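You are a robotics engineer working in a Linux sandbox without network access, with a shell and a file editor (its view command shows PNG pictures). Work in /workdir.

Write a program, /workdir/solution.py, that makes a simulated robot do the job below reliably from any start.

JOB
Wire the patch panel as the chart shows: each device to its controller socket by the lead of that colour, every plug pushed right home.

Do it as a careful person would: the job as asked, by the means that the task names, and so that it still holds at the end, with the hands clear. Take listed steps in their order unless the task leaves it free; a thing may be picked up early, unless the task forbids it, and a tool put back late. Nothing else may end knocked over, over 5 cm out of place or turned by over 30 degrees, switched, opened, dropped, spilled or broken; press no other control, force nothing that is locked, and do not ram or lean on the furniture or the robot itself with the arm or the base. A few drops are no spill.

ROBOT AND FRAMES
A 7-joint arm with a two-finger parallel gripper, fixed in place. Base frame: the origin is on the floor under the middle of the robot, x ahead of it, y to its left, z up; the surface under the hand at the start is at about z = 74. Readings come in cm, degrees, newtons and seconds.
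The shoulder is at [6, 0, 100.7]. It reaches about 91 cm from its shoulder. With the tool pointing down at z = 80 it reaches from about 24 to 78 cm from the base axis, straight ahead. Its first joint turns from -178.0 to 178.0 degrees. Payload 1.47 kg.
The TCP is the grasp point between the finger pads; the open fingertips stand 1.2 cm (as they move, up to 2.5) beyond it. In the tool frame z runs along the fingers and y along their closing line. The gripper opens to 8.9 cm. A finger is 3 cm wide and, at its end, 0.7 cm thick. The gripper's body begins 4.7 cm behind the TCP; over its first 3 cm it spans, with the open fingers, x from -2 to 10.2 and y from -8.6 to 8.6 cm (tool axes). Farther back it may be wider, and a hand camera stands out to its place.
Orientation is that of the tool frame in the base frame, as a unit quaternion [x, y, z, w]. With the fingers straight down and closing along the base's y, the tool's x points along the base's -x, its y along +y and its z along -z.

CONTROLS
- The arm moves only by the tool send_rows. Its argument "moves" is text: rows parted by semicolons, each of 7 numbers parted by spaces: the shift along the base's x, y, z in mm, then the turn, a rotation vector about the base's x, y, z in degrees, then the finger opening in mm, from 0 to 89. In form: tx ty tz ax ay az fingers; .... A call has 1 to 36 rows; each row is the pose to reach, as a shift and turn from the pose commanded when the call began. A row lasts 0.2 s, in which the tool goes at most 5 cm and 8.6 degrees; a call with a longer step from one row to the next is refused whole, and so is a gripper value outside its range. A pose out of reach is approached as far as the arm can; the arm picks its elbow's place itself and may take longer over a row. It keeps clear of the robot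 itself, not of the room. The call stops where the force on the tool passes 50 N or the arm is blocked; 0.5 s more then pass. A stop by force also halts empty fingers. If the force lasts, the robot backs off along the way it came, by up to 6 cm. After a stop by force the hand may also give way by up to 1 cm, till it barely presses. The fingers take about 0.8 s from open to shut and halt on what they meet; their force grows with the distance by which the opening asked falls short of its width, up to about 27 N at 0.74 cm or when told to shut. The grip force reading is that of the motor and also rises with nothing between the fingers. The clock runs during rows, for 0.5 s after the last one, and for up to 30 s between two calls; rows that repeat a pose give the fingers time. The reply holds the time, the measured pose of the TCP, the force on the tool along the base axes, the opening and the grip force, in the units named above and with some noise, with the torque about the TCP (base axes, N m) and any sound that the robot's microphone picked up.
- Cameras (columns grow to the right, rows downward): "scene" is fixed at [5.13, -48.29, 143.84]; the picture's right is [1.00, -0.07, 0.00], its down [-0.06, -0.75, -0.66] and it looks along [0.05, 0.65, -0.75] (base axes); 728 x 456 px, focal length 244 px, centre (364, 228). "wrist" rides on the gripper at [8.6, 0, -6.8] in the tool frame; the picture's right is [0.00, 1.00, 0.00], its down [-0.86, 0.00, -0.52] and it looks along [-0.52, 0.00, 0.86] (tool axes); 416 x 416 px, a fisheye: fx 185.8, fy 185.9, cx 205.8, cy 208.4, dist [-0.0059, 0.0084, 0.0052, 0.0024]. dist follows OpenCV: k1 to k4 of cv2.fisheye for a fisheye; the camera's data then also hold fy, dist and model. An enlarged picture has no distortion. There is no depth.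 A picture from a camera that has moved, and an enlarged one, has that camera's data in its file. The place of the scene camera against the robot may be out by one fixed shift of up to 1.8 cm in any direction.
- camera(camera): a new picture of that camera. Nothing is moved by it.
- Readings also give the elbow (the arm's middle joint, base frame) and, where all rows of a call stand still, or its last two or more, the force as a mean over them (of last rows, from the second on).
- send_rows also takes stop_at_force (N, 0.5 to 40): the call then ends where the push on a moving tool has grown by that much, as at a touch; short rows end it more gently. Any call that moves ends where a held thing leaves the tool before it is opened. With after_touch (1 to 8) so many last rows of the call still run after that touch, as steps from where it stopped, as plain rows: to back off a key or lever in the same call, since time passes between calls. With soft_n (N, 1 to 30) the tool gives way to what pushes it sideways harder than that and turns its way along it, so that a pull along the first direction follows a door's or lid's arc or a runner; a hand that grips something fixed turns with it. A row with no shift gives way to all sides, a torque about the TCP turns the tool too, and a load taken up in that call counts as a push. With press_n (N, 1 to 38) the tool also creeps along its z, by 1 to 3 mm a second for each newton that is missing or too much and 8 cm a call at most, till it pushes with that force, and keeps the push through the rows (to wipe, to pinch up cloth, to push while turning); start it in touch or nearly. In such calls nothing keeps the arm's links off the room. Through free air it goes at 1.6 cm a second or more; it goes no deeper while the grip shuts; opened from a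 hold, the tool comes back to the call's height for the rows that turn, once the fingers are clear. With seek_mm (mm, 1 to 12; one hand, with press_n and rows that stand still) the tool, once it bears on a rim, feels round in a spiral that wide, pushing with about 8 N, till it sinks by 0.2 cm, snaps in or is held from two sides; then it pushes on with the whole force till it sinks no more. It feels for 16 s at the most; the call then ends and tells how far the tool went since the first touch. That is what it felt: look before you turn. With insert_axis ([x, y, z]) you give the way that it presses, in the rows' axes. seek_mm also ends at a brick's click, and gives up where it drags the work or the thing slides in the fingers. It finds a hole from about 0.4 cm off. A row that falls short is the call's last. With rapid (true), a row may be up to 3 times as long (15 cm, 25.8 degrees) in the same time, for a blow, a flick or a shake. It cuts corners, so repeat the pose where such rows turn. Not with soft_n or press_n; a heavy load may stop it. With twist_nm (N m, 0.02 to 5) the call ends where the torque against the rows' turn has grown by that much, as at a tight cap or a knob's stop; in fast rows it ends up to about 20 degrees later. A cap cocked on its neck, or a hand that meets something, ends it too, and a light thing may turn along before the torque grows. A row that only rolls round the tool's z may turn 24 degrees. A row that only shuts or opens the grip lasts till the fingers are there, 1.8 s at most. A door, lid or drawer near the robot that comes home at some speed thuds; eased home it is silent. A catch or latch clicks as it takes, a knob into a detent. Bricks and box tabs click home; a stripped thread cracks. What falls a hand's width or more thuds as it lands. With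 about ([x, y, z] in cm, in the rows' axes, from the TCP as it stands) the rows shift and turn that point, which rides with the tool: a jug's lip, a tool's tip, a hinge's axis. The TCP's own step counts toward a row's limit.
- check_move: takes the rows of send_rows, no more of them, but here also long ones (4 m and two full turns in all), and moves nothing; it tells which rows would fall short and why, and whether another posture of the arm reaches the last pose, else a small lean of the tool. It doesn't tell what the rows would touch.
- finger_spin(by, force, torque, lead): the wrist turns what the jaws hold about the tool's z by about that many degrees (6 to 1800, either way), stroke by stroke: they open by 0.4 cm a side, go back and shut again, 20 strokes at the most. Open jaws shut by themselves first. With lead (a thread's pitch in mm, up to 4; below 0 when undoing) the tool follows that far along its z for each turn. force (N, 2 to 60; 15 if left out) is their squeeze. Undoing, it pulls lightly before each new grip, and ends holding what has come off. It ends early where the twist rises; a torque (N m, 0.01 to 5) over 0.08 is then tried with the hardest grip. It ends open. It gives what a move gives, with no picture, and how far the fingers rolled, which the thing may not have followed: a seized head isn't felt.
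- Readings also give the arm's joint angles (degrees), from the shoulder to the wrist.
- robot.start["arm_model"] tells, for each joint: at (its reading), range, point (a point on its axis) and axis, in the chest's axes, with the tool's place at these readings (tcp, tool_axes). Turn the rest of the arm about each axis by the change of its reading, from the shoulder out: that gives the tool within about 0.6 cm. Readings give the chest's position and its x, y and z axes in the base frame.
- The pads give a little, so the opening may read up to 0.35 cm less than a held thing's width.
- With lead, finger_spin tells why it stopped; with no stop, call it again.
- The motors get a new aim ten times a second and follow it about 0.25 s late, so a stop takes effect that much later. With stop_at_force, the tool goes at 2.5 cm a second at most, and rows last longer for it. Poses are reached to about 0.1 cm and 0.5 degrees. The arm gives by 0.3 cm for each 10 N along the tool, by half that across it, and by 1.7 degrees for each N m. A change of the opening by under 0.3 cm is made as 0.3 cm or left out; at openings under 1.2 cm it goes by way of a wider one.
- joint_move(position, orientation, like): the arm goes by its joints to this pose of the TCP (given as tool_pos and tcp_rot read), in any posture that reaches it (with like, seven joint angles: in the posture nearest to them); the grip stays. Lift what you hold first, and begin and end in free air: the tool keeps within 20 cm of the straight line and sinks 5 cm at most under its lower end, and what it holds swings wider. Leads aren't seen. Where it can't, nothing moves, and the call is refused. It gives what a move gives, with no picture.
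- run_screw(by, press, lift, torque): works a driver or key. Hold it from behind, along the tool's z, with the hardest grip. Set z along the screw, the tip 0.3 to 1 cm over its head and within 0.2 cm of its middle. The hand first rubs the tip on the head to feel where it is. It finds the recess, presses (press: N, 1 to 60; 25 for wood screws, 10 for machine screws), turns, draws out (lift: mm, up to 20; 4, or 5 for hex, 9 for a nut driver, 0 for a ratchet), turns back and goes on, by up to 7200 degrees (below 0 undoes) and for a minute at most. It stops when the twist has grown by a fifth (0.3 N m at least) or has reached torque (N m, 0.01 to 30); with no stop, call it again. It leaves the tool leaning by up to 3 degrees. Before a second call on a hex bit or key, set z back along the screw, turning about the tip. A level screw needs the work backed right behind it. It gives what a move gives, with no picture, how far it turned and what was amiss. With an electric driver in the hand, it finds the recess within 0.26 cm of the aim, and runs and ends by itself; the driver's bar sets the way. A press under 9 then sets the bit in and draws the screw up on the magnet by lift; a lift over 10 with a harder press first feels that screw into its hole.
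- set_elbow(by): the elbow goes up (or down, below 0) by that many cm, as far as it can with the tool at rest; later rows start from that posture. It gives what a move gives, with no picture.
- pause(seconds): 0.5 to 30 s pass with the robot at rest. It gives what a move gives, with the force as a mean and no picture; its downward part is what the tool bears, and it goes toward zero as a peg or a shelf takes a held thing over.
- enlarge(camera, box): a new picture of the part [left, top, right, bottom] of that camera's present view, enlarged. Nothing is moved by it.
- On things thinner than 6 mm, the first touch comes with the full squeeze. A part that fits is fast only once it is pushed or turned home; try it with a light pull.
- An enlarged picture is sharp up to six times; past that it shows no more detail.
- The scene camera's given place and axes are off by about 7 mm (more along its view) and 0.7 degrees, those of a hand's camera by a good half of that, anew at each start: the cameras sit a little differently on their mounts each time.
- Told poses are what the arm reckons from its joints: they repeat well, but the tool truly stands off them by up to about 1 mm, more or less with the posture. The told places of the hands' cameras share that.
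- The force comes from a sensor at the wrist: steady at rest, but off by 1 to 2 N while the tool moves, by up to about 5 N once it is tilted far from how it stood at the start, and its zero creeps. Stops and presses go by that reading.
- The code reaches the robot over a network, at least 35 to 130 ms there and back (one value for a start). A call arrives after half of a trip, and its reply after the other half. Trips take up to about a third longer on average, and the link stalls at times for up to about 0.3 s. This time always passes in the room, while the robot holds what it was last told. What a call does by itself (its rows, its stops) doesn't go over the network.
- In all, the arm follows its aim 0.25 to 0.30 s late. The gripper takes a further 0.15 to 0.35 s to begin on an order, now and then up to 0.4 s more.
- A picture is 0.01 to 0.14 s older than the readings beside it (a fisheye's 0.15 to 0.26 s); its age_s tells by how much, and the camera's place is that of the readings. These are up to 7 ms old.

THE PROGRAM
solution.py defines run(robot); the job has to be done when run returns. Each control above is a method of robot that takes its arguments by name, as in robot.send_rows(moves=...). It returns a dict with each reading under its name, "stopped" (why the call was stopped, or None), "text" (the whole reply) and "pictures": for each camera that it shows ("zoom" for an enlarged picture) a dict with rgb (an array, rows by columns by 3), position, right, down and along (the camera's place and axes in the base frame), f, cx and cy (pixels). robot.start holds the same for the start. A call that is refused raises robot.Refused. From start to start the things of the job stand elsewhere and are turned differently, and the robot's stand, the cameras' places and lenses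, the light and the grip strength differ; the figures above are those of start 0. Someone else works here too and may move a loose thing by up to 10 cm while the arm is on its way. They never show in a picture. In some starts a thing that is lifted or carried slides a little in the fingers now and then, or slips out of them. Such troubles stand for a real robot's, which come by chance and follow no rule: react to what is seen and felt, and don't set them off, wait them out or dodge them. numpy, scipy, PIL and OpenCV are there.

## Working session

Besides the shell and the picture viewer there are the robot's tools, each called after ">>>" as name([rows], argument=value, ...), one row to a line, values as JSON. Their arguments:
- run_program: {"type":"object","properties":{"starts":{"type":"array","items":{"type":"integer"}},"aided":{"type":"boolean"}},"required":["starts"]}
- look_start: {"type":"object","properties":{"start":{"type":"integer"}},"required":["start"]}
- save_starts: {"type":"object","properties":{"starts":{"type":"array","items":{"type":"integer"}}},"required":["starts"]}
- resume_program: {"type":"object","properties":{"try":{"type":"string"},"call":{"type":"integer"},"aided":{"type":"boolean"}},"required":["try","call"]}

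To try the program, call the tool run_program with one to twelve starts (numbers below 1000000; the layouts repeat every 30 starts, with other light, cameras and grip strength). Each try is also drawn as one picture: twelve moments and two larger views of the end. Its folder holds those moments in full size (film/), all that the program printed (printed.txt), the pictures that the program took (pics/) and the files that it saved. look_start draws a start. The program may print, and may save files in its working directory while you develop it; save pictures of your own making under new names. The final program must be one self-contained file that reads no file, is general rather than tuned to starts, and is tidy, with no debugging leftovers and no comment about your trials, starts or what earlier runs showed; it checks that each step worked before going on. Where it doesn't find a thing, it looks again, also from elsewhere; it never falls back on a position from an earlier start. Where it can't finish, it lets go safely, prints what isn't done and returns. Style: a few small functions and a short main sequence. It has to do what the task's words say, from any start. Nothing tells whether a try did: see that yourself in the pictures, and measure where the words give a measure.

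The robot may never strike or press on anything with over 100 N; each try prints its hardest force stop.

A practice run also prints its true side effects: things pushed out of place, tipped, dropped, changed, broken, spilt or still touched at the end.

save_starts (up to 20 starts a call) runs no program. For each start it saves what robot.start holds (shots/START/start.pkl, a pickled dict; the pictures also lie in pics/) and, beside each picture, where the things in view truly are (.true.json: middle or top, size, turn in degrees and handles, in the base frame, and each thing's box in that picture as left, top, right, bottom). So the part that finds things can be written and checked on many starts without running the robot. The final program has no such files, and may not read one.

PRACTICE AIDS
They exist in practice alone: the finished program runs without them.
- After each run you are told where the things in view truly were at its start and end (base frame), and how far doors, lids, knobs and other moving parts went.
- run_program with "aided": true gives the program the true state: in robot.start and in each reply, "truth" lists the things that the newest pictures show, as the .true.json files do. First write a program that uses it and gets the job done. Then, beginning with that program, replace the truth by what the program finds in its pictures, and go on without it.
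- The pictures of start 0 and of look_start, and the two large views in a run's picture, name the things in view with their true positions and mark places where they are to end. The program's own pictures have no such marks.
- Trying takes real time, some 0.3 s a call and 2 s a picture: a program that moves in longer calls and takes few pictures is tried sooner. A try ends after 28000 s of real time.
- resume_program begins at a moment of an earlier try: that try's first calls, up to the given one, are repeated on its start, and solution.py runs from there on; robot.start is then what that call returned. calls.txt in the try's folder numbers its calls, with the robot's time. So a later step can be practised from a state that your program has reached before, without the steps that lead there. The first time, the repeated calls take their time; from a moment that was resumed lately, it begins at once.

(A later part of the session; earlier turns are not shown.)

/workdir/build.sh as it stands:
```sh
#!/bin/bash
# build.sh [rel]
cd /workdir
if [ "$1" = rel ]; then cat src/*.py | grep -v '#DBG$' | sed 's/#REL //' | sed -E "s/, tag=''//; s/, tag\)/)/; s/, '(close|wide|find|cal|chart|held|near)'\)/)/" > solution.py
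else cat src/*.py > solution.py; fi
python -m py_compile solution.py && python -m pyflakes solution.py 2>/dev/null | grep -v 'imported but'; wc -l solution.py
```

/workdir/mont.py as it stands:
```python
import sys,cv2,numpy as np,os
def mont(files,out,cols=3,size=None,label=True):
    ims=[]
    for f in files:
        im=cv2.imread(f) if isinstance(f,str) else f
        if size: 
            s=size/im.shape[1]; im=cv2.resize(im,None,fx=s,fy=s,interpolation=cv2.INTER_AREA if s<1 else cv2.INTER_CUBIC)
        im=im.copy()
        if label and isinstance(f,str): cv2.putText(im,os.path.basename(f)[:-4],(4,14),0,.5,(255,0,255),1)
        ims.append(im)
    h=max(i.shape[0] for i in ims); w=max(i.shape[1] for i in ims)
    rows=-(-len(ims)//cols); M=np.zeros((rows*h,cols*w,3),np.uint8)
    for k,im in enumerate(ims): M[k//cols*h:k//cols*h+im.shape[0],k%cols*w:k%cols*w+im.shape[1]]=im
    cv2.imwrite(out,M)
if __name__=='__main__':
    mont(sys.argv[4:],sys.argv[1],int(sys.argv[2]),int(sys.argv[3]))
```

```bash
cd /workdir && cat src/20_view.py src/30_panel.py src/40_plugs.py
```

```text
# ---------------------------------------------------------------- pictures

class View:
    """A picture with its camera's geometry; `mount` corrects the camera's told place and axes."""

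    def __init__(self, picture, mount=np.zeros(6), fingers=()):
        self.picture, self.fingers = picture, fingers
        self.rgb = np.asarray(picture["rgb"], np.float32)
        told = np.column_stack([picture["right"], picture["down"], picture["along"]])
        self.origin = np.asarray(picture["position"]) + told @ mount[:3]
        self.axes = told @ Rotation.from_rotvec(mount[3:], degrees=True).as_matrix()
        self.focal = np.array([picture["f"], picture.get("fy", picture["f"])])
        self.centre = np.array([picture["cx"], picture["cy"]]) - 0.5

    def project(self, points):
        local = (np.asarray(points, float) - self.origin) @ self.axes
        side, depth = local[..., :2], local[..., 2:]
        if self.picture.get("dist") is None:
            return self.centre + self.focal * side / np.maximum(depth, 1e-3)
        reach = np.linalg.norm(side, axis=-1, keepdims=True) + 1e-9
        angle = np.arctan2(reach, depth)
        return self.centre + self.focal * side / reach * angle * np.polyval([*self.picture["dist"][::-1], 1], angle ** 2)

    def sample(self, points):
        """The colours seen at a grid of points, NaN outside the picture."""
        return cv2.remap(self.rgb, np.float32(self.project(points)), None, cv2.INTER_LINEAR, borderValue=(np.nan,) * 3)

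    def hidden(self, points, boxes):
        return np.any([np.zeros(points.shape[:-1], bool), *(box.hides(self.origin, points) for box in boxes)], axis=0)


def log_grey(rgb):
    return np.log(rgb.mean(axis=-1) + 8)


def chroma(rgb):
    """Log red and log blue against green."""
    logs = np.log(rgb + 8)
    return logs[..., [0, 2]] - logs[..., 1:2]


def blurred(image, size):
    return cv2.GaussianBlur(np.float32(image), (0, 0), size)


def shifted(image, offset):
    return cv2.warpAffine(image, np.float32([[1, 0, -offset[1]], [0, 1, -offset[0]]]), image.shape[::-1])


def disc(width):
    return cv2.getStructuringElement(cv2.MORPH_ELLIPSE, (round(width) | 1,) * 2)


# ---------------------------------------------------------------- the panel

SOCKETS = list(itertools.product(range(2), range(6)))       # (row, place from the left); row 0 is the controller


@dataclass
class Panel:
    origin: np.ndarray      # the middle of the controller row, on the panel's top
    yaw: float

    def point(self, back, left, up=0.0):
        return self.origin + turn("z", self.yaw) @ [back, left, up]

    def socket(self, row, place):
        return self.point(row * ROW_GAP, (2.5 - place) * PITCH)

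    def box(self, low, high):
        return Box(self.origin, turn("z", self.yaw), low, high)

    def boxes(self):
        """The panel's body, the tabs that hold it down, and its devices."""
        return [self.box((PANEL_FRONT, -PANEL_HALF, -PANEL_HEIGHT), (PANEL_BACK, PANEL_HALF, 0)),
                self.box((3.7, -PANEL_HALF - 2.2, -PANEL_HEIGHT), (6.6, PANEL_HALF + 2.2, 0.5 - PANEL_HEIGHT)),
                self.box((10.2, -13.8, 0), (13.8, 13.8, 3.1))]


def spot_panel(view, around):
    """The best match for a row of light rings in front of a row of dark ones, or None."""
    step = 0.2
    points = grid(np.array([*around[:2], TABLE + PANEL_HEIGHT]), 32, step)
    grey = np.nan_to_num(log_grey(view.sample(points)), nan=4.5)
    spots, shade = np.tanh((blurred(grey, 0.5 / step) - blurred(grey, 1 / step)) / 0.15), blurred(grey, 0.6 / step)
    best = (0, None)
    for yaw in range(-45, 46, 1):
        model = Panel(np.zeros(3), yaw)
        score = sum((1 - 2 * row) * shifted(spots, model.socket(row, place) / step) for row, place in SOCKETS)
        for left in np.arange(-2, 3) * PITCH:
            front, back = (shifted(shade, model.point(x, left) / step) for x in (0, ROW_GAP))
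            score += np.clip(back - front, -0.6, 0.6)
        if score.max() > best[0]:
            best = (score.max(), Panel(points[np.unravel_index(score.argmax(), score.shape)], yaw))
    return best[1] if best[0] > 7 else None


def find_ring(view, centre, row, slack):
    """The middle of a socket's ring, within `slack` of `centre`, and the share of its rim that shows."""
    step, radius, sign = 0.03, RING, 1 - 2 * row
    grey = log_grey(view.sample(grid(centre, radius + slack + 0.4, step)))
    if np.isnan(grey).mean() > 0.3:
        return centre, 0.0
    grey = blurred(np.where(np.isnan(grey), np.nanmean(grey), grey), 1.5) * sign
    ways = np.array([along(a)[:2] for a in range(0, 360, 6)])
    middle, edge = (len(grey) - 1) / 2, np.gradient(grey)
    votes = sum(shifted(np.clip(-edge[0] * w[0] - edge[1] * w[1], -0.03, 0.03), w * radius / step) for w in ways)
    votes[np.hypot(*(np.indices(votes.shape) - middle)) > slack / step] = -9
    spot = np.array(np.unravel_index(votes.argmax(), votes.shape), float)
    radii = (radius + np.linspace(-0.2, 0.2, 41)) / step
    profile = ndimage.map_coordinates(grey, spot[:, None, None] + ways.T[:, :, None] * radii, order=1)
    drop = ndimage.gaussian_filter1d(-np.gradient(profile, axis=1), 2, axis=1)
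    rim, strong = spot + ways * radii[drop.argmax(axis=1), None], drop.max(axis=1) > 0.004
    misfit = lambda c: (np.linalg.norm(rim - c[:2], axis=1) - c[2]) * strong
    fit = least_squares(misfit, [*spot, radius / step], loss="cauchy", f_scale=0.7)
    return centre + [*(fit.x[:2] - middle) * step, 0], np.mean(strong & (np.abs(fit.fun) < 2))


def fit_panel(pictures, panel, mount):
    """Fit the panel's place and the hand camera's mount to the rings that several pictures show."""
    for slack in (1.2, 0.3):
        seen = []
        for picture in pictures:
            view = View(picture, mount)
            rings = {s: find_ring(view, panel.socket(*s), s[0], slack) for s in SOCKETS}
            seen.append({s: view.project(point) for s, (point, share) in rings.items() if share > 0.7})

        def misfit(x):
            model = Panel(x[:3], x[3])
            errors = [View(picture, x[4:]).project([model.socket(*s) for s in rings]) - list(rings.values())
                      for picture, rings in zip(pictures, seen) if rings]
            return np.concatenate([*(e.ravel() for e in errors), x[4:] * 2, [(x[2] - TABLE - PANEL_HEIGHT) * 50]])

        if sum(len(rings) >= 6 for rings in seen) < 3:
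            return None
        fit = least_squares(misfit, [*panel.origin, panel.yaw, *mount], loss="soft_l1")
        panel, mount = Panel(fit.x[:3], fit.x[3]), fit.x[4:]
    log('fit',[len(r) for r in seen],np.sqrt(np.mean(fit.fun**2)).round(2),fit.x.round(2))  #DBG
    return panel, mount


# ---------------------------------------------------------------- leads and plugs

HUES = {"red": (1.1, 0.1), "green": (-0.95, -0.5), "blue": (-0.45, 0.9), "yellow": (0.15, -1.2)}
COLOURS = [*HUES, "white", "black"]


def smooth_mean(values, weights, size):
    overall = np.sum(values * weights) / (np.sum(weights) + 1e-6)
    return (blurred(values * weights, size) + 0.02 * overall) / (blurred(weights, size) + 0.02)


def narrow(match, step):
    """Drop what is too broad to be a lead."""
    solid = cv2.morphologyEx(np.uint8(match > 0.3), cv2.MORPH_OPEN, disc(3.4 / step))
    return np.float32(match * (1 - cv2.dilate(solid, disc(2.0 / step))))


@dataclass
class Plug:
    centre: np.ndarray      # the middle of the barrel
    axis: np.ndarray        # towards the pin
    colour: str
    score: float = 0.0

    @property
    def heading(self):
        return bearing(self.axis)


class Cord(Plug):
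    """A straight piece of a lead's cord."""


class Patch:
    """A flat piece of a view, with how much each of its points looks like each lead."""

    def __init__(self, view, points, bench):
        self.origin, self.points = view.origin, points
        self.step = np.linalg.norm(points[0, 1] - points[0, 0])
        rgb = view.sample(points)
        self.seen = ~np.isnan(rgb[..., 0]) & ~view.hidden(points, view.fingers)
        self.bare = self.seen & ~view.hidden(points, bench.obstacles)
        rgb = np.nan_to_num(rgb, nan=100.0)
        tint, grey = chroma(rgb) - bench.white, log_grey(rgb)
        wood = bench.wood - bench.white
        plain = self.bare & (np.linalg.norm(tint - wood, axis=-1) < 0.08)
        light = grey - smooth_mean(grey, plain, 1.5 / self.step)
        self.match = {}
        for colour, hue in HUES.items():
            way = np.array(hue) - wood
            ahead, aside = (tint - wood) @ unit(way), np.abs((tint - wood) @ unit([-way[1], way[0]]))
            self.match[colour] = ramp(ahead, 0.2, 0.5) * ramp(aside / np.maximum(ahead, 0.1), 0.6, 0.4) * self.seen
        dull = ramp(np.linalg.norm(tint, axis=-1), 0.4, 0.25) * self.bare
        halo = ndimage.maximum_filter(self.match["blue"], round(0.6 / self.step))
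        self.match["white"] = dull * ramp(tint @ wood / (wood @ wood), 0.7, 0.3) * ramp(light, -0.35, -0.1) * (1 - halo)
        self.match["black"] = dull * ramp(light, -0.45, -0.85)
        self.match["blue"] *= np.where(self.bare, 1, ramp(tint[..., 1], 0.45, 0.6))
        self.match = {colour: narrow(match, self.step) for colour, match in self.match.items()}
        self.leads = np.max(list(self.match.values()), axis=0)

    def others(self, colour):
        return np.max([match for name, match in self.match.items() if name != colour], axis=0)

    def at(self, image, points):
        """The values of one of the patch's images at points of its plane."""
        base = self.points[0, 0]
        ways = np.column_stack([self.points[1, 0] - base, self.points[0, 1] - base]) / self.step ** 2
        return ndimage.map_coordinates(image, np.moveaxis((points - base) @ ways, -1, 0), np.float32, order=1)

    def mean(self, image, centres, heading, spans, sides):
        """The mean of an image over a pattern of points, set down at each centre with this heading."""
        offsets = np.array([[a, b, 0] for a in spans for b in sides]) @ turn("z", heading).T
        return self.at(image, centres[..., None, :] + offsets).mean(axis=-1)


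def plug_score(patch, colour, centres, heading):
    """How well plugs lying at these centres with this heading explain the patch, 1 at best."""
    mean = lambda spans, sides: patch.mean(patch.match[colour], centres, heading, spans, sides)
    barrel = mean(np.linspace(-1.15, 1.15, 6), (-0.42, -0.15, 0.15, 0.42))
    flanks = mean(np.linspace(-1.2, 1.2, 5), (-1.05, 1.05))
    nose, shoulders = mean((1.9, 2.3), (-0.45, 0.45)), mean((-2.0, -2.4), (-0.65, 0.65))
    cord, beyond = mean((-1.8, -2.2, -2.7, -3.1), (0,)), mean((3.0, 3.4), (0,))
    return 0.8 * barrel + 0.2 * cord - 0.5 * flanks - 0.2 * nose - 0.1 * shoulders - 0.1 * beyond


def spot_plugs(patch, colour):
    """The plugs of one colour that lie on the bare bench, best first."""
    thick = blurred(patch.match[colour] * patch.bare, 0.45 / patch.step)
    peaks = np.argwhere((thick == ndimage.maximum_filter(thick, round(1.2 / patch.step))) & (thick > 0.5))
    found = []
    for peak in sorted(map(tuple, peaks), key=lambda p: -thick[p])[:8]:
        centres = grid(patch.points[peak], 1.2, 0.2).reshape(-1, 3)
        scores = np.array([plug_score(patch, colour, centres, heading) for heading in range(0, 360, 10)])
        heading, spot = np.unravel_index(scores.argmax(), scores.shape)
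        found.append(Plug(centres[spot], along(10 * heading), colour, scores.max()))
    plugs = []
    for plug in sorted(found, key=lambda p: -p.score):
        if plug.score > 0.55 and all(apart(plug.centre, other.centre) > 1.25 for other in plugs):
            plugs.append(plug)
    return plugs


def outline(plug, origin, points):
    """How far outside the plug's barrel and sleeve the rays from `origin` through `points` pass."""
    rays = points - origin
    rays = rays / np.linalg.norm(rays, axis=-1, keepdims=True)
    cos, offset = rays @ plug.axis, origin - plug.centre
    sin = np.sqrt(np.maximum(1 - cos ** 2, 1e-4))
    side = np.abs(np.cross(rays, plug.axis) @ offset) / sin
    lengthwise = (offset @ plug.axis - cos * (rays @ offset)) / sin ** 2

    def cylinder(middle, length, radius):
        bulge = np.sqrt(np.maximum(radius ** 2 - side ** 2, 0)) * np.abs(cos)
        return np.maximum(side - radius, (np.abs(lengthwise - middle) - length / 2) * sin - bulge)

    return np.minimum(cylinder(0, BARREL, RADIUS), cylinder(-(BARREL + SLEEVE) / 2, SLEEVE, 0.3))


def fit_plug(plug, patch):
    """Refine a lying plug's place and heading on a close view."""
    near = (patch.seen if plug.colour in HUES else patch.bare) & (outline(plug, patch.origin, patch.points) < 0.8)
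    points, match = patch.points[near], patch.match[plug.colour][near]
    if len(points) < 200:
        raise Stuck(f"the {plug.colour} plug is hidden")
    model = lambda x: Plug(plug.centre + [*x[:2], 0], along(plug.heading + 20 * x[2]), plug.colour)
    misfit = lambda x, blur: ramp(outline(model(x), patch.origin, points), blur, -blur) - match
    x = np.zeros(3)
    for blur in (0.3, 0.08):
        x = least_squares(misfit, x, args=(blur,), loss="soft_l1", f_scale=0.3, max_nfev=25).x
    fitted = model(x)
    gaps = outline(fitted, patch.origin, points)
    fitted.score = match[gaps < -0.08].sum() / max(np.sum(gaps < -0.08), 1) - match[gaps > 0.15].mean()
    return fitted


def crowding(patch, centres, heading, inner=RADIUS + 0.3, spans=np.linspace(-1.5, 1.5, 9)):
    """The share of the fingers' landing places, on both sides of these centres, that leads cover."""
    sides = np.linspace(inner, inner + 1.1, 5)
    return patch.mean(patch.leads, centres, heading, spans, [*sides, *-sides])


def covered(patch, colour):
    """Whether another lead lies across this one, and so cuts its picture in pieces."""
    own = cv2.morphologyEx(np.uint8(patch.match[colour] > 0.3), cv2.MORPH_CLOSE, disc(0.3 / patch.step))
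    pieces, count = ndimage.label(own, np.ones((3, 3)))
    big = [n for n in range(1, count + 1) if np.sum(pieces == n) * patch.step ** 2 > 0.9]
    bridges = cv2.dilate(np.uint8(patch.others(colour) > 0.3), disc(0.5 / patch.step))
    joined, _ = ndimage.label(own | bridges & cv2.dilate(own, disc(1.8 / patch.step)), np.ones((3, 3)))
    return len({joined[pieces == n][0] for n in big}) < len(big)


def spot_cord(patch, colour, around, radius):
    """A straight piece of a lead's cord with room for the fingers on both sides, or None."""
    line = blurred(patch.match[colour], 0.12 / patch.step) * patch.bare
    centres = patch.points[(line > 0.5) & (np.linalg.norm(patch.points - around, axis=-1) < radius)]
    centres, best = centres[::len(centres) // 600 + 1], None
    for heading in range(0, 180, 10) if len(centres) else ():
        scores = (patch.mean(line, centres, heading, np.linspace(-1.6, 1.6, 7), (0,)) - 4 * crowding(patch, centres, heading, 0.6)
                  - 2 * patch.mean(1.0 - patch.bare, centres, heading, (-2, 0, 2), (-2.5, 2.5)))
        if scores.max() > (best.score if best else 0.4):
            best = Cord(centres[scores.argmax()], along(heading), colour, scores.max())
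    return best
```

```bash
cd /workdir && cat src/45_chart.py src/50_bench.py src/60_lay.py
```

```text
# ---------------------------------------------------------------- the chart

CHART_LEAN, CHART_HALF, CHART_HEIGHT = 30.0, 21.0, 30.0
CHART_ROWS = 22.3 - 4.08 * np.arange(6)     # how far up its face the drawn leads are
DRAWN_MIDDLE, DRAWN_LENGTH = 3.5, 22.0


def chart_axes(yaw):
    """Down the chart's face, to its right, and out of it."""
    return turn("z", yaw) @ turn("y", CHART_LEAN) @ np.array([[0, 0, -1.0], [0, -1, 0], [-1, 0, 0]])


def spot_chart(patch):
    """The middle of the chart's foot and its yaw, from the leads drawn on it; None if they do not show."""
    middles, yaws = [], []
    for colour in HUES:
        pieces, count = ndimage.label(patch.match[colour] > 0.4)
        for n, (rows, columns) in enumerate(ndimage.find_objects(pieces), 1):
            height, width = (rows.stop - rows.start) * patch.step, (columns.stop - columns.start) * patch.step
            if 0.7 < width / DRAWN_LENGTH < 1.4 and height < 0.4 * width:
                ends = [patch.points[:, column][pieces[:, column] == n].mean(axis=0)
                        for column in (columns.start + 2, columns.stop - 3)]
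                left, right = ((end - patch.origin) / (patch.origin[2] - end[2]) for end in ends)
                drop = (DRAWN_LENGTH - 5 * patch.step) / np.linalg.norm(left - right)
                middles.append(patch.origin + drop * (left + right) / 2)
                yaws.append(bearing(left - right) - 90)
    if len(yaws) < 3:
        return None
    down, right, _ = chart_axes(np.median(yaws)).T
    feet = [middle + down * (TABLE - middle[2]) / down[2] - right * DRAWN_MIDDLE for middle in middles]
    return np.median(feet, axis=0), np.median(yaws)


def lettering(rgb):
    """Dark print on a light ground as ink from 0 to 1, cut to the print's own box."""
    grey = log_grey(np.nan_to_num(rgb, nan=np.nanmax(rgb)))
    ink = np.float32(ramp(grey, np.percentile(grey, 75), np.percentile(grey, 2)))
    marks, _ = ndimage.label(ink > 0.5)
    rows, columns = np.nonzero(np.isin(marks, marks[len(marks) // 2]) & (marks > 0))
    return ink[rows.min():rows.max() + 1, columns.min():columns.max() + 1]


def likeness(ink, scale, label):
    """The best correlation of a piece of print, at about this scale, with a label on the panel."""
    sized = (cv2.resize(ink, None, fx=scale * k, fy=scale * k, interpolation=cv2.INTER_AREA) for k in (0.96, 1, 1.04))
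    padded = (cv2.copyMakeBorder(image, 3, 3, 3, 3, cv2.BORDER_CONSTANT) for image in sized)
    fitting = [image for image in padded if np.all(np.less_equal(image.shape, label.shape))]
    return max((cv2.matchTemplate(label, image, cv2.TM_CCOEFF_NORMED).max() for image in fitting), default=0)


def read_chart(view, foot, yaw, panel, panel_views, white):
    """Each colour's (controller socket, device socket), by matching the chart's print with the panel's; or None."""
    step, axes, upright = 0.05, chart_axes(yaw), turn("z", panel.yaw + 180)
    piece = lambda up, right, half: view.sample(grid(foot + axes @ [-up, right, 0], half, step, axes))

    def label(back, place, half, sign):
        points = grid(panel.point(back, (2.5 - place) * PITCH), half, step, upright)
        return np.float32(sign * np.ma.median(np.ma.masked_invalid([log_grey(v.sample(points)) for v in panel_views]), 0))

    names = [label(4.9, place, (1.1, 2.7), -1) for place in range(6)]
    letters = [label(-2.75, place, (1.6, 1.8), 1) for place in range(6)]
    by_letter, by_name, by_colour = [], [], []
    for up in CHART_ROWS:
        letter, name = lettering(piece(up + 0.7, 17.6, (2.0, 2.4))), lettering(piece(up + 0.9, -14.3, (1.9, 6.1)))
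        by_letter.append([likeness(letter, 2.15 / step / letter.shape[0], other) for other in letters])
        by_name.append([likeness(name, 4.2 / step / name.shape[1], other) for other in names])
        drawn = np.nanmedian([piece(up, DRAWN_MIDDLE + end, (0.3, 0.6)) for end in (-9.7, 9.7)], axis=(0, 1, 2))
        paper = np.nanpercentile(piece(up, DRAWN_MIDDLE, (2, 12)), 75, axis=(0, 1))
        look = np.r_[chroma(drawn) - white, log_grey(drawn) - log_grey(paper)]
        looks = [*([*hue, look[2]] for hue in HUES.values()), (0, 0, 0), (0, 0, -1.4)]
        by_colour.append(1 - np.linalg.norm(look - looks, axis=1) / 2)
    tables = np.nan_to_num([by_letter, by_name, by_colour])
    choices = [linear_sum_assignment(-table)[1] for table in tables]
    log('chart', choices, [table[range(6), choice].min() for table, choice in zip(tables, choices)], [np.min(np.sort(t, 1)[:, -1] - np.sort(t, 1)[:, -2]) for t in tables])  #DBG
    if any(table[range(6), choice].min() < 0.4 for table, choice in zip(tables, choices)):
        return None
    return {COLOURS[colour]: ((0, int(letter)), (1, int(name))) for letter, name, colour in zip(*choices)}


# ---------------------------------------------------------------- looking at the bench

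class Bench:
    """The arm, its hand camera, and what has been learned about the bench."""

    def __init__(self, robot):
        self.fixed, self.obstacles = [], []
        self.robot, self.arm = robot, Arm(robot, self.obstacles)
        self.lens = robot.start["pictures"]["wrist"]
        lens = View(self.lens)
        self.eye = (lens.origin - self.arm.place) @ self.arm.axes, self.arm.axes.T @ lens.axes
        self.mount = np.zeros(6)
        self.panel = self.white = self.wood = None
        self.chart = {}         # colour: (controller socket, device socket)
        self.wired = set()      # the sockets that have their plug
        self.scans = []         # the newest wide views of the bench
        self.busy = None        # the colour of the lead in hand
        self.tail = None        # about where the mate of the last plug was left
        self.failed_at = []     # places at which taking a plug led to nothing
        self.setbacks = 0       # how many tries in a row have failed
        self.random = np.random.default_rng(0)
        self.count = 0  #DBG

    def chance(self):
        """A random cost that grows with the setbacks, so that a failed choice is not made again and again."""
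        return self.random.random() * (0.3 + self.setbacks)

    def update(self, *boxes):
        """Add fixed obstacles, and count the plugs that stand in the panel among them."""
        self.fixed += boxes
        standing = (Box(self.panel.socket(*s), np.eye(3), (-0.7, -0.7, 0), (0.7, 0.7, BARREL + SLEEVE)) for s in self.wired)
        self.obstacles[:] = [*self.fixed, *standing]

    def anchor(self, colour):
        """Where the lead's one plugged-in end is, or None."""
        return next((self.panel.socket(*s) for s in self.chart[colour] if s in self.wired), None)

    def look(self, centre, radius, tag=''):
        """An enlarged picture of the ball round `centre`."""
        arm = self.arm
        origin, axes = arm.place + arm.axes @ self.eye[0], arm.axes @ self.eye[1]
        lens = View({**self.lens, "position": origin, **dict(zip(("right", "down", "along"), axes.T))})
        half = min(lens.focal[0] * np.arctan(radius / np.linalg.norm(centre - origin)), 150)
        middle = np.clip(lens.project(centre), 45 + half, len(lens.rgb) - 45 - half)
        box = [int(value) for value in (*(middle - half), *(middle + half))]
        reply = self.robot.enlarge(camera="wrist", box=box)  #DBG
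        picture = reply["pictures"]["zoom"]  #DBG
        self.count += 1; log('  pic', self.count, tag, box)  #DBG
        pickle.dump(dict(tag=tag, pic=picture, tool=(arm.place, arm.axes, arm.width), mount=self.mount, centre=centre, radius=radius, panel=self.panel and (self.panel.origin, self.panel.yaw), white=self.white, wood=self.wood, wired=set(self.wired), boxes=[vars(b) for b in self.obstacles], truth=reply.get('truth'), clock=arm.reply['clock']), open(f'v{self.count:03d}_{tag}.pkl', 'wb'))  #DBG
        #REL picture = self.robot.enlarge(camera="wrist", box=box)["pictures"]["zoom"]
        return View(picture, self.mount, [Box(arm.place, arm.axes, *shape) for shape in finger_shapes(arm.width)])

    def patch(self, centre, radius, tag=''):
        """A picture of the bench round `centre`, in the plane of the lying plugs' axes."""
        centre = at_height(centre, TABLE + RADIUS)
        return Patch(self.look(centre, radius, tag), grid(centre, radius * 1.15, max(0.06, radius / 170)), self)

    def hover(self, point, height, heading=None):
        """Put the camera about `height` over a point, as near straight above it as the arm reaches."""
        facing = self.arm.facing(point)
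        for pitch, back in ((15, 0), (15, 5), (25, 10), (35, 16), (45, 24), (10, -6), (0, -12)):
            axes = hand(facing if heading is None else heading, pitch)
            place = at_height(point, TABLE + height) - axes @ self.eye[0] - along(facing) * back
            if self.arm.reaches(place, axes):
                return self.arm.fly(place, axes)
        raise Stuck("there is no view of a place")

    def scan(self, centre, radius=24):
        self.hover(centre, 1.45 * radius)
        self.scans = [self.patch(centre, radius, 'wide'), *self.scans[:2]]
        return self.scans[0]

    def survey_panel(self):
        """Find the panel, and use its sockets to calibrate the hand camera and its colours; returns views of it."""
        for side in (0, 20, -20):
            around = np.array([52.0, side, TABLE])
            self.hover(around, 36)
            panel = spot_panel(self.look(around, 30, 'find'), around)
            if panel is None:
                continue
            middle, pictures = panel.point(ROW_GAP / 2, 0), []
            for heading, pitch, back, left, up in ((0, 20, -10, 0, 22), (-75, 15, -6, 8, 18), (75, 15, -6, -8, 18),
                                                   (-80, 60, 0, 16, 15), (-120, -15, -4, -8, 15)):
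                self.arm.fly(panel.point(back, left, up), hand(panel.yaw + heading, pitch))
                pictures.append(self.look(middle, 15, 'cal').picture)
            fit = fit_panel(pictures, panel, self.mount)
            if fit is not None:
                self.panel, self.mount = fit
                self.update(*self.panel.boxes())
                views, axes = [View(picture, self.mount) for picture in pictures], turn("z", self.panel.yaw)
                strip = lambda *at: np.nanmedian(views[0].sample(grid(self.panel.point(*at), (0.6, 14), 0.2, axes)), (0, 1))
                self.white, self.wood = chroma(strip(ROW_GAP + 2, 0)), chroma(strip(PANEL_FRONT - 3, 0, -PANEL_HEIGHT))
                log('colours', self.white, self.wood)  #DBG
                return views
        raise Stuck("the panel was not found")

    def survey_chart(self, panel_views):
        """Find the chart behind the panel and read it."""
        for side in (0, 10, -10):
            self.arm.fly(self.panel.point(0, side, 25), hand(self.panel.yaw, 58))
            found = self.panel.point(PANEL_BACK + 5, side, -PANEL_HEIGHT), self.panel.yaw
            for radius in (38, 24):
                if found is not None:
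                    axes = chart_axes(found[1])
                    middle = found[0] - axes[:, 0] * 12
                    view = self.look(middle, radius, 'chart')
                    found = spot_chart(Patch(view, grid(middle, (20, radius), radius / 200, axes), self))
            self.chart = found and read_chart(view, *found, self.panel, panel_views, self.white) or {}
            log('chart at', found, self.chart)  #DBG
            if self.chart:
                corners = (-CHART_HEIGHT - 0.5, -CHART_HALF - 0.7, -15), (0.5, CHART_HALF + 0.7, 0.5)
                return self.update(Box(found[0], chart_axes(found[1]), *corners))
        raise Stuck("the chart could not be read")


# ---------------------------------------------------------------- laying leads out

HANG = TABLE + 36.5                         # a lead that is held this high hangs clear of the others
TILTS = sorted(itertools.product((0, -12, 12, -24, 24, -34, 34), (0, -10, 10)), key=lambda t: abs(t[0]) + 1.5 * abs(t[1]))


def find_again(bench, thing, radius):
    """Take a closer look at a plug or a piece of cord; returns it with the picture."""
    patch = bench.patch(thing.centre, radius, 'close')
    if isinstance(thing, Cord):
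        found = spot_cord(patch, thing.colour, thing.centre, radius / 2)
    else:
        found = min(spot_plugs(patch, thing.colour), key=lambda plug: apart(plug.centre, thing.centre), default=None)
        found = found and fit_plug(found, patch)
    log('again', thing, '->', found)  #DBG
    if found is None:
        raise Stuck(f"the {thing.colour} lead is not where it was")
    return found, patch


def pinch_pose(point, heading, pitch, roll):
    """The pose in which the fingertips stand on the bench on both sides of something that lies at `point`."""
    axes = hand(heading, pitch, roll)
    drop = np.abs(axes[2]) @ [FINGER_HALF, OPEN / 2 + 0.7, FINGER_TIP]
    middle = point + along(heading) * np.sign(pitch) * ramp(abs(pitch), 12, 30)
    return middle + axes[:, 2] * (TABLE + drop - middle[2]) / axes[2, 2], axes


def pinch_angles(arm, thing, swing=0):
    """The hand's heading, pitch and roll for taking a thing from above and then turning it by `swing`, or None."""
    wrist = lambda heading: wrap(arm.facing(thing.centre) - heading)
    headings = sorted((thing.heading, thing.heading + 180), key=lambda h: max(abs(wrist(h)), abs(wrist(h) - swing)))
    for heading, (pitch, roll) in itertools.product(headings, TILTS):
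        if abs(wrist(heading)) < 160 and arm.reaches(*pinch_pose(thing.centre, heading, pitch, roll)):
            return heading, pitch, roll
    return None


def pinch(bench, thing, swing):
    """Take a lying plug or piece of cord from above; returns it as it lay, and the hand's pitch."""
    arm, angles = bench.arm, pinch_angles(bench.arm, thing, swing)
    if angles is None:
        raise Stuck(f"the {thing.colour} lead is out of reach")
    heading, pitch, roll = angles
    arm.grip(1.4 if isinstance(thing, Cord) else OPEN - 0.3)
    for move, height, radius in ((arm.fly, 10, 7), (arm.go, 3.2, 4)):
        place, axes = pinch_pose(thing.centre, heading, pitch, roll)
        move(place - axes[:, 2] * height, axes)
        thing, patch = find_again(bench, thing, radius)
        heading += wrap(2 * (thing.heading - heading)) / 2
    shifts = np.array([0] if isinstance(thing, Cord) else [0, 0.5, -0.5, 1.0, -1.0, 1.5])
    points = thing.centre + shifts[:, None] * thing.axis
    crowded = crowding(patch, points, thing.heading)
    log('pinch', angles, crowded)  #DBG
    place, axes = pinch_pose(points[np.argmin(crowded + 0.02 * np.abs(shifts))], heading, pitch, roll)
    if not arm.clear(place, axes, 0.1):
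        raise Stuck(f"there is no room for the hand at the {thing.colour} lead")
    arm.go(place - axes[:, 2] * 2.2, axes)
    arm.feel(place + axes[:, 2] * 0.4)
    log('pinch touch', arm.place - place)  #DBG
    if arm.place[2] > place[2] + 0.7:
        raise Stuck(f"the fingers found no room beside the {thing.colour} lead")
    arm.go(arm.place + UP * 0.08)
    arm.grip(0)
    if not 0.12 < arm.width < 2 * RADIUS + 0.25:
        arm.grip(OPEN)
        raise Stuck(f"the fingers did not get the {thing.colour} lead alone")
    return thing, pitch


def level_pose(centre, heading):
    """The pose for taking a lying plug by the rear of its barrel, so that the fingers stay over the panel later."""
    axes = hand(heading, LEVEL)
    corner = at_height(centre, TABLE) - along(heading) * 0.5
    return corner - axes @ [-FINGER_HALF, 0, FINGER_TIP], axes


def level_heading(arm, centre, heading, skews=(0, -6, 6, -12, 12)):
    """A heading close to this one at which the level hand gets to a plug, or None."""
    for skew in skews:
        pose = level_pose(centre, heading + skew)
        joints = arm.posture(*pose) if arm.clear(*pose, 0.5) else None
        if joints is not None and joints[5] > 0.5 and abs(joints[4]) < 2 and arm.overhead(*pose) is not None:
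            return wrap(heading + skew)
    return None


def free_place(bench, thing):
    """A place in front of the panel and a heading, at which a plug will lie well for the level hand."""
    panel, anchor, options = bench.panel, bench.anchor(thing.colour), []
    others = [(patch, patch.others(thing.colour)) for patch in bench.scans]

    def clutter(point):
        return max((patch.mean(image, point, 0, *[np.arange(-4, 4.1, 0.25)] * 2) for patch, image in others), default=0)

    for back, left, side in itertools.product((10, 13, 16), range(-36, 37, 3), (-1, 1)):
        spot = at_height(panel.point(PANEL_FRONT - back, left), TABLE + RADIUS)
        if anchor is None:
            heading, tail = side * 112, spot - along(side * 90) * 32
            cost = 25 * clutter(tail) + apart(tail, thing.centre) / 30 + abs(side * left - 6) / 8
        elif side * (spot - anchor)[1] > 0 and TETHER - 7 < apart(spot, anchor) < TETHER:
            heading = side * np.clip(abs(bearing(spot - anchor)) - 10, 100, 125)
            cost = apart(spot, thing.centre) / 20 + (TETHER - apart(spot, anchor)) / 8
        else:
            continue
        options.append((cost + 80 * clutter(spot) + abs(back - 13) / 12 + bench.chance(), spot, heading))
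    options.sort(key=lambda option: option[0])
    for slack in (20, 8):
        for cost, spot, heading in options[:25]:
            if all(level_heading(bench.arm, spot, heading + change, (0,)) is not None for change in (-slack, slack)):
                log('place', spot, heading, cost, slack)  #DBG
                return spot, heading
    return options[0][1:]


def within_tether(point, anchor):
    """The nearest place to `point` to which a lead reaches from its plugged-in end."""
    if anchor is None or apart(point, anchor) < TETHER - 2:
        return point
    return at_height(anchor + (point - anchor) * (TETHER - 2) / apart(point, anchor), point[2])


def put_down(arm, way, spot, axes):
    """Carry what is held through some poses and set it on the bench; returns whether it was held to the end."""
    stopped = arm.follow([*way, (at_height(spot, TABLE + 7), axes)], step=3.2)
    if stopped is None:
        arm.feel(at_height(spot, TABLE + 2))
    held = stopped is None and arm.holding()
    if stopped is None or not arm.holding():
        arm.grip(OPEN)
    return held


def lay_out(bench, thing):
    """Move a lead, by a plug or its cord, to the free bench before the panel; returns the plug that lies there."""
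    arm, anchor = bench.arm, bench.anchor(thing.colour)
    spot, heading = free_place(bench, thing)
    orbit = 0 if anchor is None else bearing(spot - anchor) % 360 - bearing(thing.centre - anchor) % 360
    needed = lambda lying: orbit + wrap(heading - lying.heading - orbit)
    travel = arm.facing(spot) - arm.facing(thing.centre)
    thing, pitch = pinch(bench, thing, needed(thing) - travel)
    wrist = wrap(arm.facing(thing.centre) - arm.heading) + travel
    swing = wrist - np.clip(wrist - needed(thing), -155, 155)
    if anchor is None:
        stops = [at_height(spot - along(np.sign(heading) * 90) * span, HANG) for span in (30, 22)]
    else:
        stops = [within_tether(np.array([spot[0], y, TABLE + 11]), anchor) for y in (thing.centre[1], spot[1])]
    way = [(within_tether(arm.place - arm.axes[:, 2] * 7, anchor), arm.axes)]
    way += [(stop, hand(arm.heading + swing * share, pitch)) for stop, share in zip(stops, (0.5, 1))]
    if not put_down(arm, way, spot, way[-1][1]):
        raise Stuck(f"the {thing.colour} lead did not stay in the hand")
    arm.go(arm.place + UP * 10, rest=1)
    laid = find_again(bench, Plug(spot, along(heading), thing.colour), 7)
    log('laid', swing, wrap(laid[0].heading - heading), apart(laid[0].centre, spot))  #DBG
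    return laid
```

```bash
cd /workdir && cat src/65_plug_in.py src/70_main.py src/90_debug.py; cat show.py t_common.py
```

```text
# ---------------------------------------------------------------- plugging in

def ready(bench, plug, patch):
    """The heading at which the level hand can take a plug just where it lies, or None."""
    crowded = crowding(patch, plug.centre, plug.heading, RADIUS + 0.35, np.linspace(-2.0, 0.6, 9))
    heading = level_heading(bench.arm, plug.centre, plug.heading) if crowded < 0.08 else None
    log('ready', plug, crowded, heading)  #DBG
    return heading


def take_level(bench, plug, heading):
    """Take a lying plug, straight and by the right part, with the level hand; returns its tip in the tool frame."""
    arm = bench.arm
    arm.grip(OPEN)
    place, axes = level_pose(plug.centre, heading)
    arm.fly(place + UP * 3.5, axes)
    for _ in range(3):
        plug, patch = find_again(bench, plug, 4.5)
        heading = ready(bench, plug, patch)
        if heading is None:
            break
        place, axes = level_pose(plug.centre, heading)
        arm.go(place + UP * 2, axes)
        arm.feel(place - UP * 0.3)
        log('level touch', arm.place - place)  #DBG
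        if arm.place[2] < place[2] + 0.2:
            arm.go(at_height(place, arm.place[2] + 0.06), axes)
            arm.grip(0)
            held = fit_plug(Plug(plug.centre, along(heading), plug.colour), bench.patch(plug.centre, 3.3, 'held'))
            ahead, aside, _ = (held.centre - plug.centre) @ turn("z", heading)
            log('held', arm.width, ahead, aside, wrap(held.heading - heading), held.score)  #DBG
            if abs(arm.width - 2 * RADIUS) < 0.1 and abs(ahead) < 0.35 and abs(wrap(held.heading - heading)) < 6:
                return (held.centre + along(heading) * (BARREL / 2 + PIN) - arm.place) @ arm.axes
            arm.grip(OPEN)
        arm.go(arm.place + UP * 3.5, rest=1)
    raise Stuck(f"the {plug.colour} plug could not be taken straight")


def stand_up(bench, colour, socket, tip):
    """Lift the held plug, turn its pin down and bring it over its socket."""
    arm, anchor, target = bench.arm, bench.anchor(colour), bench.panel.socket(*socket)
    side = np.sign(arm.heading)
    upright = hand(side * 130, LEVEL - 90)
    lifted = within_tether(arm.place + UP * 10, anchor)
    halfway = at_height((lifted + bench.panel.socket(0, socket[1]) - [12, 0, 0]) / 2, TABLE + 15)
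    over = lambda height: (target + UP * height - upright @ tip, upright)
    way = [(lifted, arm.axes), (halfway, hand(side * 100, 15)), over(8.5), over(4.5)]
    if arm.follow(way, step=3.2) or not arm.holding():
        raise Stuck(f"the {colour} plug did not get to its socket")


def wipe(arm, target, tip):
    """Circle the pin outwards round a socket, to push away a cord that lies over it."""
    axes = arm.axes
    ring = [target + along(angle) * min(0.6 + angle / 300, 1.8) - axes @ tip for angle in range(0, 721, 40)]
    arm.go(ring[0] + UP * 0.9)
    arm.feel(ring[0] - UP * 0.5, force=2)
    arm.follow([(at_height(point, arm.place[2]), axes) for point in ring], press_n=2, insert_axis=[0, 0, -1])
    arm.follow([(ring[-1] + UP * 0.9, axes), (target + UP * 0.9 - axes @ tip, axes)])


def seat(bench, socket, tip, wiping):
    """Feel the held plug into its socket; returns whether it snapped home, and how deep the pin went."""
    arm, target = bench.arm, bench.panel.socket(*socket)
    arm.feel(target + UP * 1.0 - arm.axes @ tip, force=4)
    ring, share = find_ring(bench.look(target + UP, 3.0, 'near'), target, socket[0], 0.5)
    log('ring', socket, ring - target, share)  #DBG
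    target = ring if share > 0.6 else target
    if wiping or share < 0.9:
        wipe(arm, target, tip)
        bench.look(target + UP, 3.0, 'wiped')  #DBG
    else:
        arm.go(target + UP * 0.8 - arm.axes @ tip)
    if not (arm.feel(target - UP * 1.2 - arm.axes @ tip, force=2) and arm.holding()):
        return False, 0
    log('first touch', arm.place + arm.axes @ tip - target)  #DBG
    snapped = arm.press(20, seek_mm=6)
    log('SEAT', socket, snapped, arm.place + arm.axes @ tip - target, 'corner', (arm.place + arm.axes @ [1.5, 0, 2.5] - target)[2], arm.reply['stopped'])  #DBG
    return snapped, (target - arm.place - arm.axes @ tip)[2]


def fingertips_over(bench, socket, height):
    return bench.panel.socket(*socket) + UP * (height + FINGER_TIP)


def ease_off(arm):
    arm.go(arm.place + UP * 0.035 * max(arm.reply["force"][2], 0))


def press_shoulder(bench, socket):
    """Push a plug that stands in its socket by the rear of its barrel; returns whether it is then home."""
    arm = bench.arm
    arm.grip(OPEN)
    arm.go(fingertips_over(bench, socket, BARREL + PIN + 0.2), hand(arm.heading))
    arm.grip(0.9)
    touched = arm.feel(fingertips_over(bench, socket, BARREL - 0.5))
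    snapped = touched and arm.press(24)
    height = (arm.place - fingertips_over(bench, socket, 0))[2]
    log('SHOULDER', socket, touched, snapped, height)  #DBG
    arm.go(fingertips_over(bench, socket, BARREL + PIN + 0.2))
    arm.grip(OPEN)
    return snapped or (touched and abs(height - BARREL) < 0.2)


def pull_out(bench, socket):
    """From just over a standing plug, take it and draw it out; returns its tip in the tool frame."""
    arm = bench.arm
    arm.feel(fingertips_over(bench, socket, 1.1), force=5)
    arm.grip(0)
    bench.wired.discard(socket)
    bench.update()
    tip = (bench.panel.socket(*socket) - UP * (PIN - 0.3) - arm.place) @ arm.axes
    arm.go(arm.place + UP * 2.6, step=0.4)
    log('PULLED', socket, arm.width)  #DBG
    if not arm.holding():
        raise Stuck("a plug could not be drawn out")
    return tip


def leave_panel(arm):
    """Let go and back away, without taking a cord along."""
    ease_off(arm)
    arm.grip(OPEN)
    start, back = arm.place - arm.axes[:, 2] * 3.5, -along(arm.heading)
    for aside in (0, 2.5, 5, -3):
        clear = start + back * aside
        if not arm.follow([(clear, arm.axes), (at_height(clear, CRUISE), arm.axes)], step=0.5, stop_at_force=3.5):
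            return
        log('SNAG', aside, arm.place - start)  #DBG


def plug_in(bench, colour, socket, tip):
    """Put the held plug into its socket and push it home."""
    arm = bench.arm
    stand_up(bench, colour, socket, tip)
    for attempt in range(3):
        home, depth = seat(bench, socket, tip, wiping=attempt > 0)
        if not home and depth > 0.55:
            ease_off(arm)
            home = press_shoulder(bench, socket)
            if not home:
                tip = pull_out(bench, socket)
                continue
        if home:
            bench.wired.add(socket)
            bench.update()
            return leave_panel(arm)
        if not arm.holding():
            break
        arm.go(arm.place + UP * 2)
    raise Stuck(f"the {colour} plug did not go home")


# ---------------------------------------------------------------- the job

def zones(panel):
    """Places to look at: before the panel, left and right of it, and then farther out."""
    left = panel.origin[1]
    near = [panel.point(-14, 0), (55, (left + 72) / 2), (55, (left - 72) / 2)]
    return [at_height(point, TABLE) for point in (*near, (38, 38), (38, -38), (66, 45), (66, -45), panel.point(5, 0))]


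def effort(bench, patch, plug):
    """How unpromising it is to go on with this plug now."""
    crowded = min(crowding(patch, plug.centre + np.outer([0, 0.8, -0.8], plug.axis), plug.heading))
    draped = np.sum(patch.match[plug.colour] * ~patch.bare) * patch.step ** 2
    distance = apart(plug.centre, bench.panel.point(-16, 0))
    failed = sum(apart(plug.centre, place) < 2 for place in bench.failed_at)
    log('  effort', plug, crowded, covered(patch, plug.colour), draped, distance, failed)  #DBG
    return 12 * crowded + 2 * covered(patch, plug.colour) + 3 * (1 - plug.score) + distance / 20 + 3 * failed


def choose_plug(bench, colours):
    """The loose plug of these colours that is best to go on with, and its picture; failing that a piece of cord."""
    anchor, places, options = bench.anchor(colours[0]), zones(bench.panel), []
    if anchor is not None:
        places = sorted(places[:3], key=lambda place: apart(place, anchor))
        places.insert(0, anchor + [-12, np.clip((bench.tail - anchor)[1], -14, 14), 0])
    patches = []
    for place in places:
        patches.append(bench.scan(place))
        options += [(effort(bench, patches[-1], plug), plug, patches[-1]) for colour in colours
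                    for plug in spot_plugs(patches[-1], colour) if anchor is None or apart(plug.centre, anchor) < TETHER + 14]
        options.sort(key=lambda option: option[0])
        if options and options[0][0] < 6 and (anchor is not None or len(patches) >= 3):
            break
    for cost, plug, patch in options:
        if cost < 8 and pinch_angles(bench.arm, plug):
            return plug, patch
    for patch, colour in itertools.product(patches, colours):
        cord = spot_cord(patch, colour, patch.points.mean(axis=(0, 1)), 30)
        if cord and (anchor is None or apart(cord.centre, anchor) > 14) and pinch_angles(bench.arm, cord):
            return cord, patch
    raise Stuck("no plug could be found to take")


def wire_one(bench):
    """Put one more plug home: the mate of the last one, or else the first of another lead."""
    counts = {colour: sum(socket in bench.wired for socket in sockets) for colour, sockets in bench.chart.items()}
    colours = [colour for colour in counts if counts[colour] == 1][:1] or [colour for colour in counts if counts[colour] == 0]
    plug, patch = choose_plug(bench, colours)
    bench.busy = colour = plug.colour
    bench.failed_at.append(plug.centre)
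    socket = next(socket for socket in bench.chart[colour] if socket not in bench.wired)
    log('PLUG', plug, socket)  #DBG
    heading = ready(bench, plug, patch) if counts[colour] and not isinstance(plug, Cord) else None
    for _ in range(3):
        if heading is None:
            plug, patch = lay_out(bench, plug)
            heading = ready(bench, plug, patch)
    if heading is None:
        raise Stuck(f"the {colour} plug would not lie well")
    bench.tail = plug.centre - along(heading) * 30
    plug_in(bench, colour, socket, take_level(bench, plug, heading))
    bench.failed_at.pop()


def let_go(bench):
    """Lay what the hand still holds on the bench before the panel, and take the hand up."""
    arm = bench.arm
    if arm.holding():
        anchor = bench.anchor(bench.busy)
        spot = within_tether(bench.panel.point(PANEL_FRONT - 15, (arm.place - bench.panel.origin)[1] / 2), anchor)
        height, axes = HANG if anchor is None else TABLE + 17, hand(np.clip(arm.heading, -120, 120))
        arm.feel(within_tether(at_height(arm.place, max(arm.place[2], TABLE + 17)), anchor), force=8)
        put_down(arm, [(at_height(spot, height), axes)], spot, axes)
    arm.grip(OPEN)
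    arm.rise()


def start_lead_again(bench, colour):
    """Draw a lead's one plugged-in end out and lay the lead out afresh."""
    socket = next(socket for socket in bench.chart[colour] if socket in bench.wired)
    bench.busy = colour
    bench.arm.grip(OPEN)
    bench.wired.discard(socket)
    bench.update()
    bench.arm.fly(fingertips_over(bench, socket, 7), hand(90))
    pull_out(bench, socket)
    let_go(bench)


def run(robot):
    bench = Bench(robot)
    try:
        bench.survey_chart(bench.survey_panel())
        for _ in range(30):
            if len(bench.wired) == len(SOCKETS):
                break
            try:
                wire_one(bench)
                bench.setbacks = 0
                debug_scene(bench, 'ok')  #DBG
            except Stuck as trouble:
                log('STUCK', trouble)  #DBG
                debug_scene(bench, 'fail')  #DBG
                bench.setbacks += 1
                try:
                    let_go(bench)
                    half = [colour for colour in bench.chart if sum(s in bench.wired for s in bench.chart[colour]) == 1]
                    if half and bench.setbacks % 3 == 0:
                        start_lead_again(bench, half[0])
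                except Stuck as trouble:
                    log('STUCK2', trouble)  #DBG
                    let_go(bench)
            if bench.arm.reply['clock'] > 1300: break  #DBG
        debug_end(bench)  #DBG
        bench.arm.withdraw()
    except Stuck as trouble:
        print("Stopped:", trouble)
    print('wired', len(bench.wired))  #DBG
def debug_scene(b,tag):  #DBG
    v=View(b.robot.start['pictures']['scene']); c=b.panel.point(-5,0,2); uv=v.project(c); r=v.focal[0]*32/np.linalg.norm(c-v.origin)  #DBG
    rep=b.robot.enlarge(camera='scene',box=[int(max(0,uv[0]-r)),int(max(0,uv[1]-r*.75)),int(min(728,uv[0]+r)),int(min(456,uv[1]+r*.75))]); b.count+=1  #DBG
    pickle.dump(dict(pic=rep['pictures']['zoom']),open(f'v{b.count:03d}_s{tag}.pkl','wb'))  #DBG
    log('scene',b.count,tag,[t['centre'] for t in rep.get('truth',[]) if t['name']=='plug' and t['centre'][2]>77])  #DBG
def debug_end(b):  #DBG
    for h,p,at in ((0,15,(-6,0,20)),(-90,30,(0,12,14)),(90,30,(0,-12,14)),(-40,50,(-10,10,13)),(40,50,(-10,-10,13))):  #DBG
        try: b.arm.fly(b.panel.point(*at),hand(h,p)); b.look(b.panel.point(3.5,0,1),16,'end')  #DBG
        except Stuck as e: log('end view',e)  #DBG
import sys,glob,pickle,os,re,cv2,numpy as np
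from mont import mont
# show.py run cols size spec...   spec: a-b | n | tag
d=glob.glob('runs/'+sys.argv[1])[0]; F=sorted(glob.glob(d+'/v*_*.pkl')); ims=[]
for s in sys.argv[4:]:
    for f in F:
        n=int(os.path.basename(f)[1:4]); tag=os.path.basename(f)[5:-4]; m=re.fullmatch(r'(\d+)(?:-(\d+))?',s)
        if (m and int(m[1])<=n<=int(m[2] or m[1])) or s==tag:
            im=pickle.load(open(f,'rb'))['pic']['rgb'][...,::-1].copy(); cv2.putText(im,f'{n} {tag}',(4,20),0,.7,(255,0,255),2); ims.append(im)
mont(ims,'v/m.jpg',int(sys.argv[2]),int(sys.argv[3]))
import os,glob,warnings; os.environ.setdefault('ECHO','1'); warnings.simplefilter('ignore')
for f in sorted(glob.glob('src/*.py')): exec(open(f).read())
from types import SimpleNamespace as NS
from mont import mont
def load(f):
    d=pickle.load(open(f,'rb')); b=NS(white=d['white'],wood=d['wood'],panel=d['panel'] and Panel(*d['panel']),wired=d['wired'])
    b.obstacles=[Box(**x) for x in d['boxes']] if 'boxes' in d else b.panel.boxes() if b.panel else []
    v=View(d['pic'],d['mount'],[Box(*d['tool'][:2],*s) for s in finger_shapes(d['tool'][2])]); return d,b,v
def patch_of(f):
    d,b,v=load(f); c=at_height(d['centre'],TABLE+RADIUS); r=d['radius']; return d,b,v,Patch(v,grid(c,r*1.15,max(.06,r/170)),b)
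```

```bash
cd /workdir && ./build.sh && ls runs | tail -5 && nproc
```

```text
1213 solution.py
009_start25
009_start5
009_start9
010_start0
011_start1
2
```

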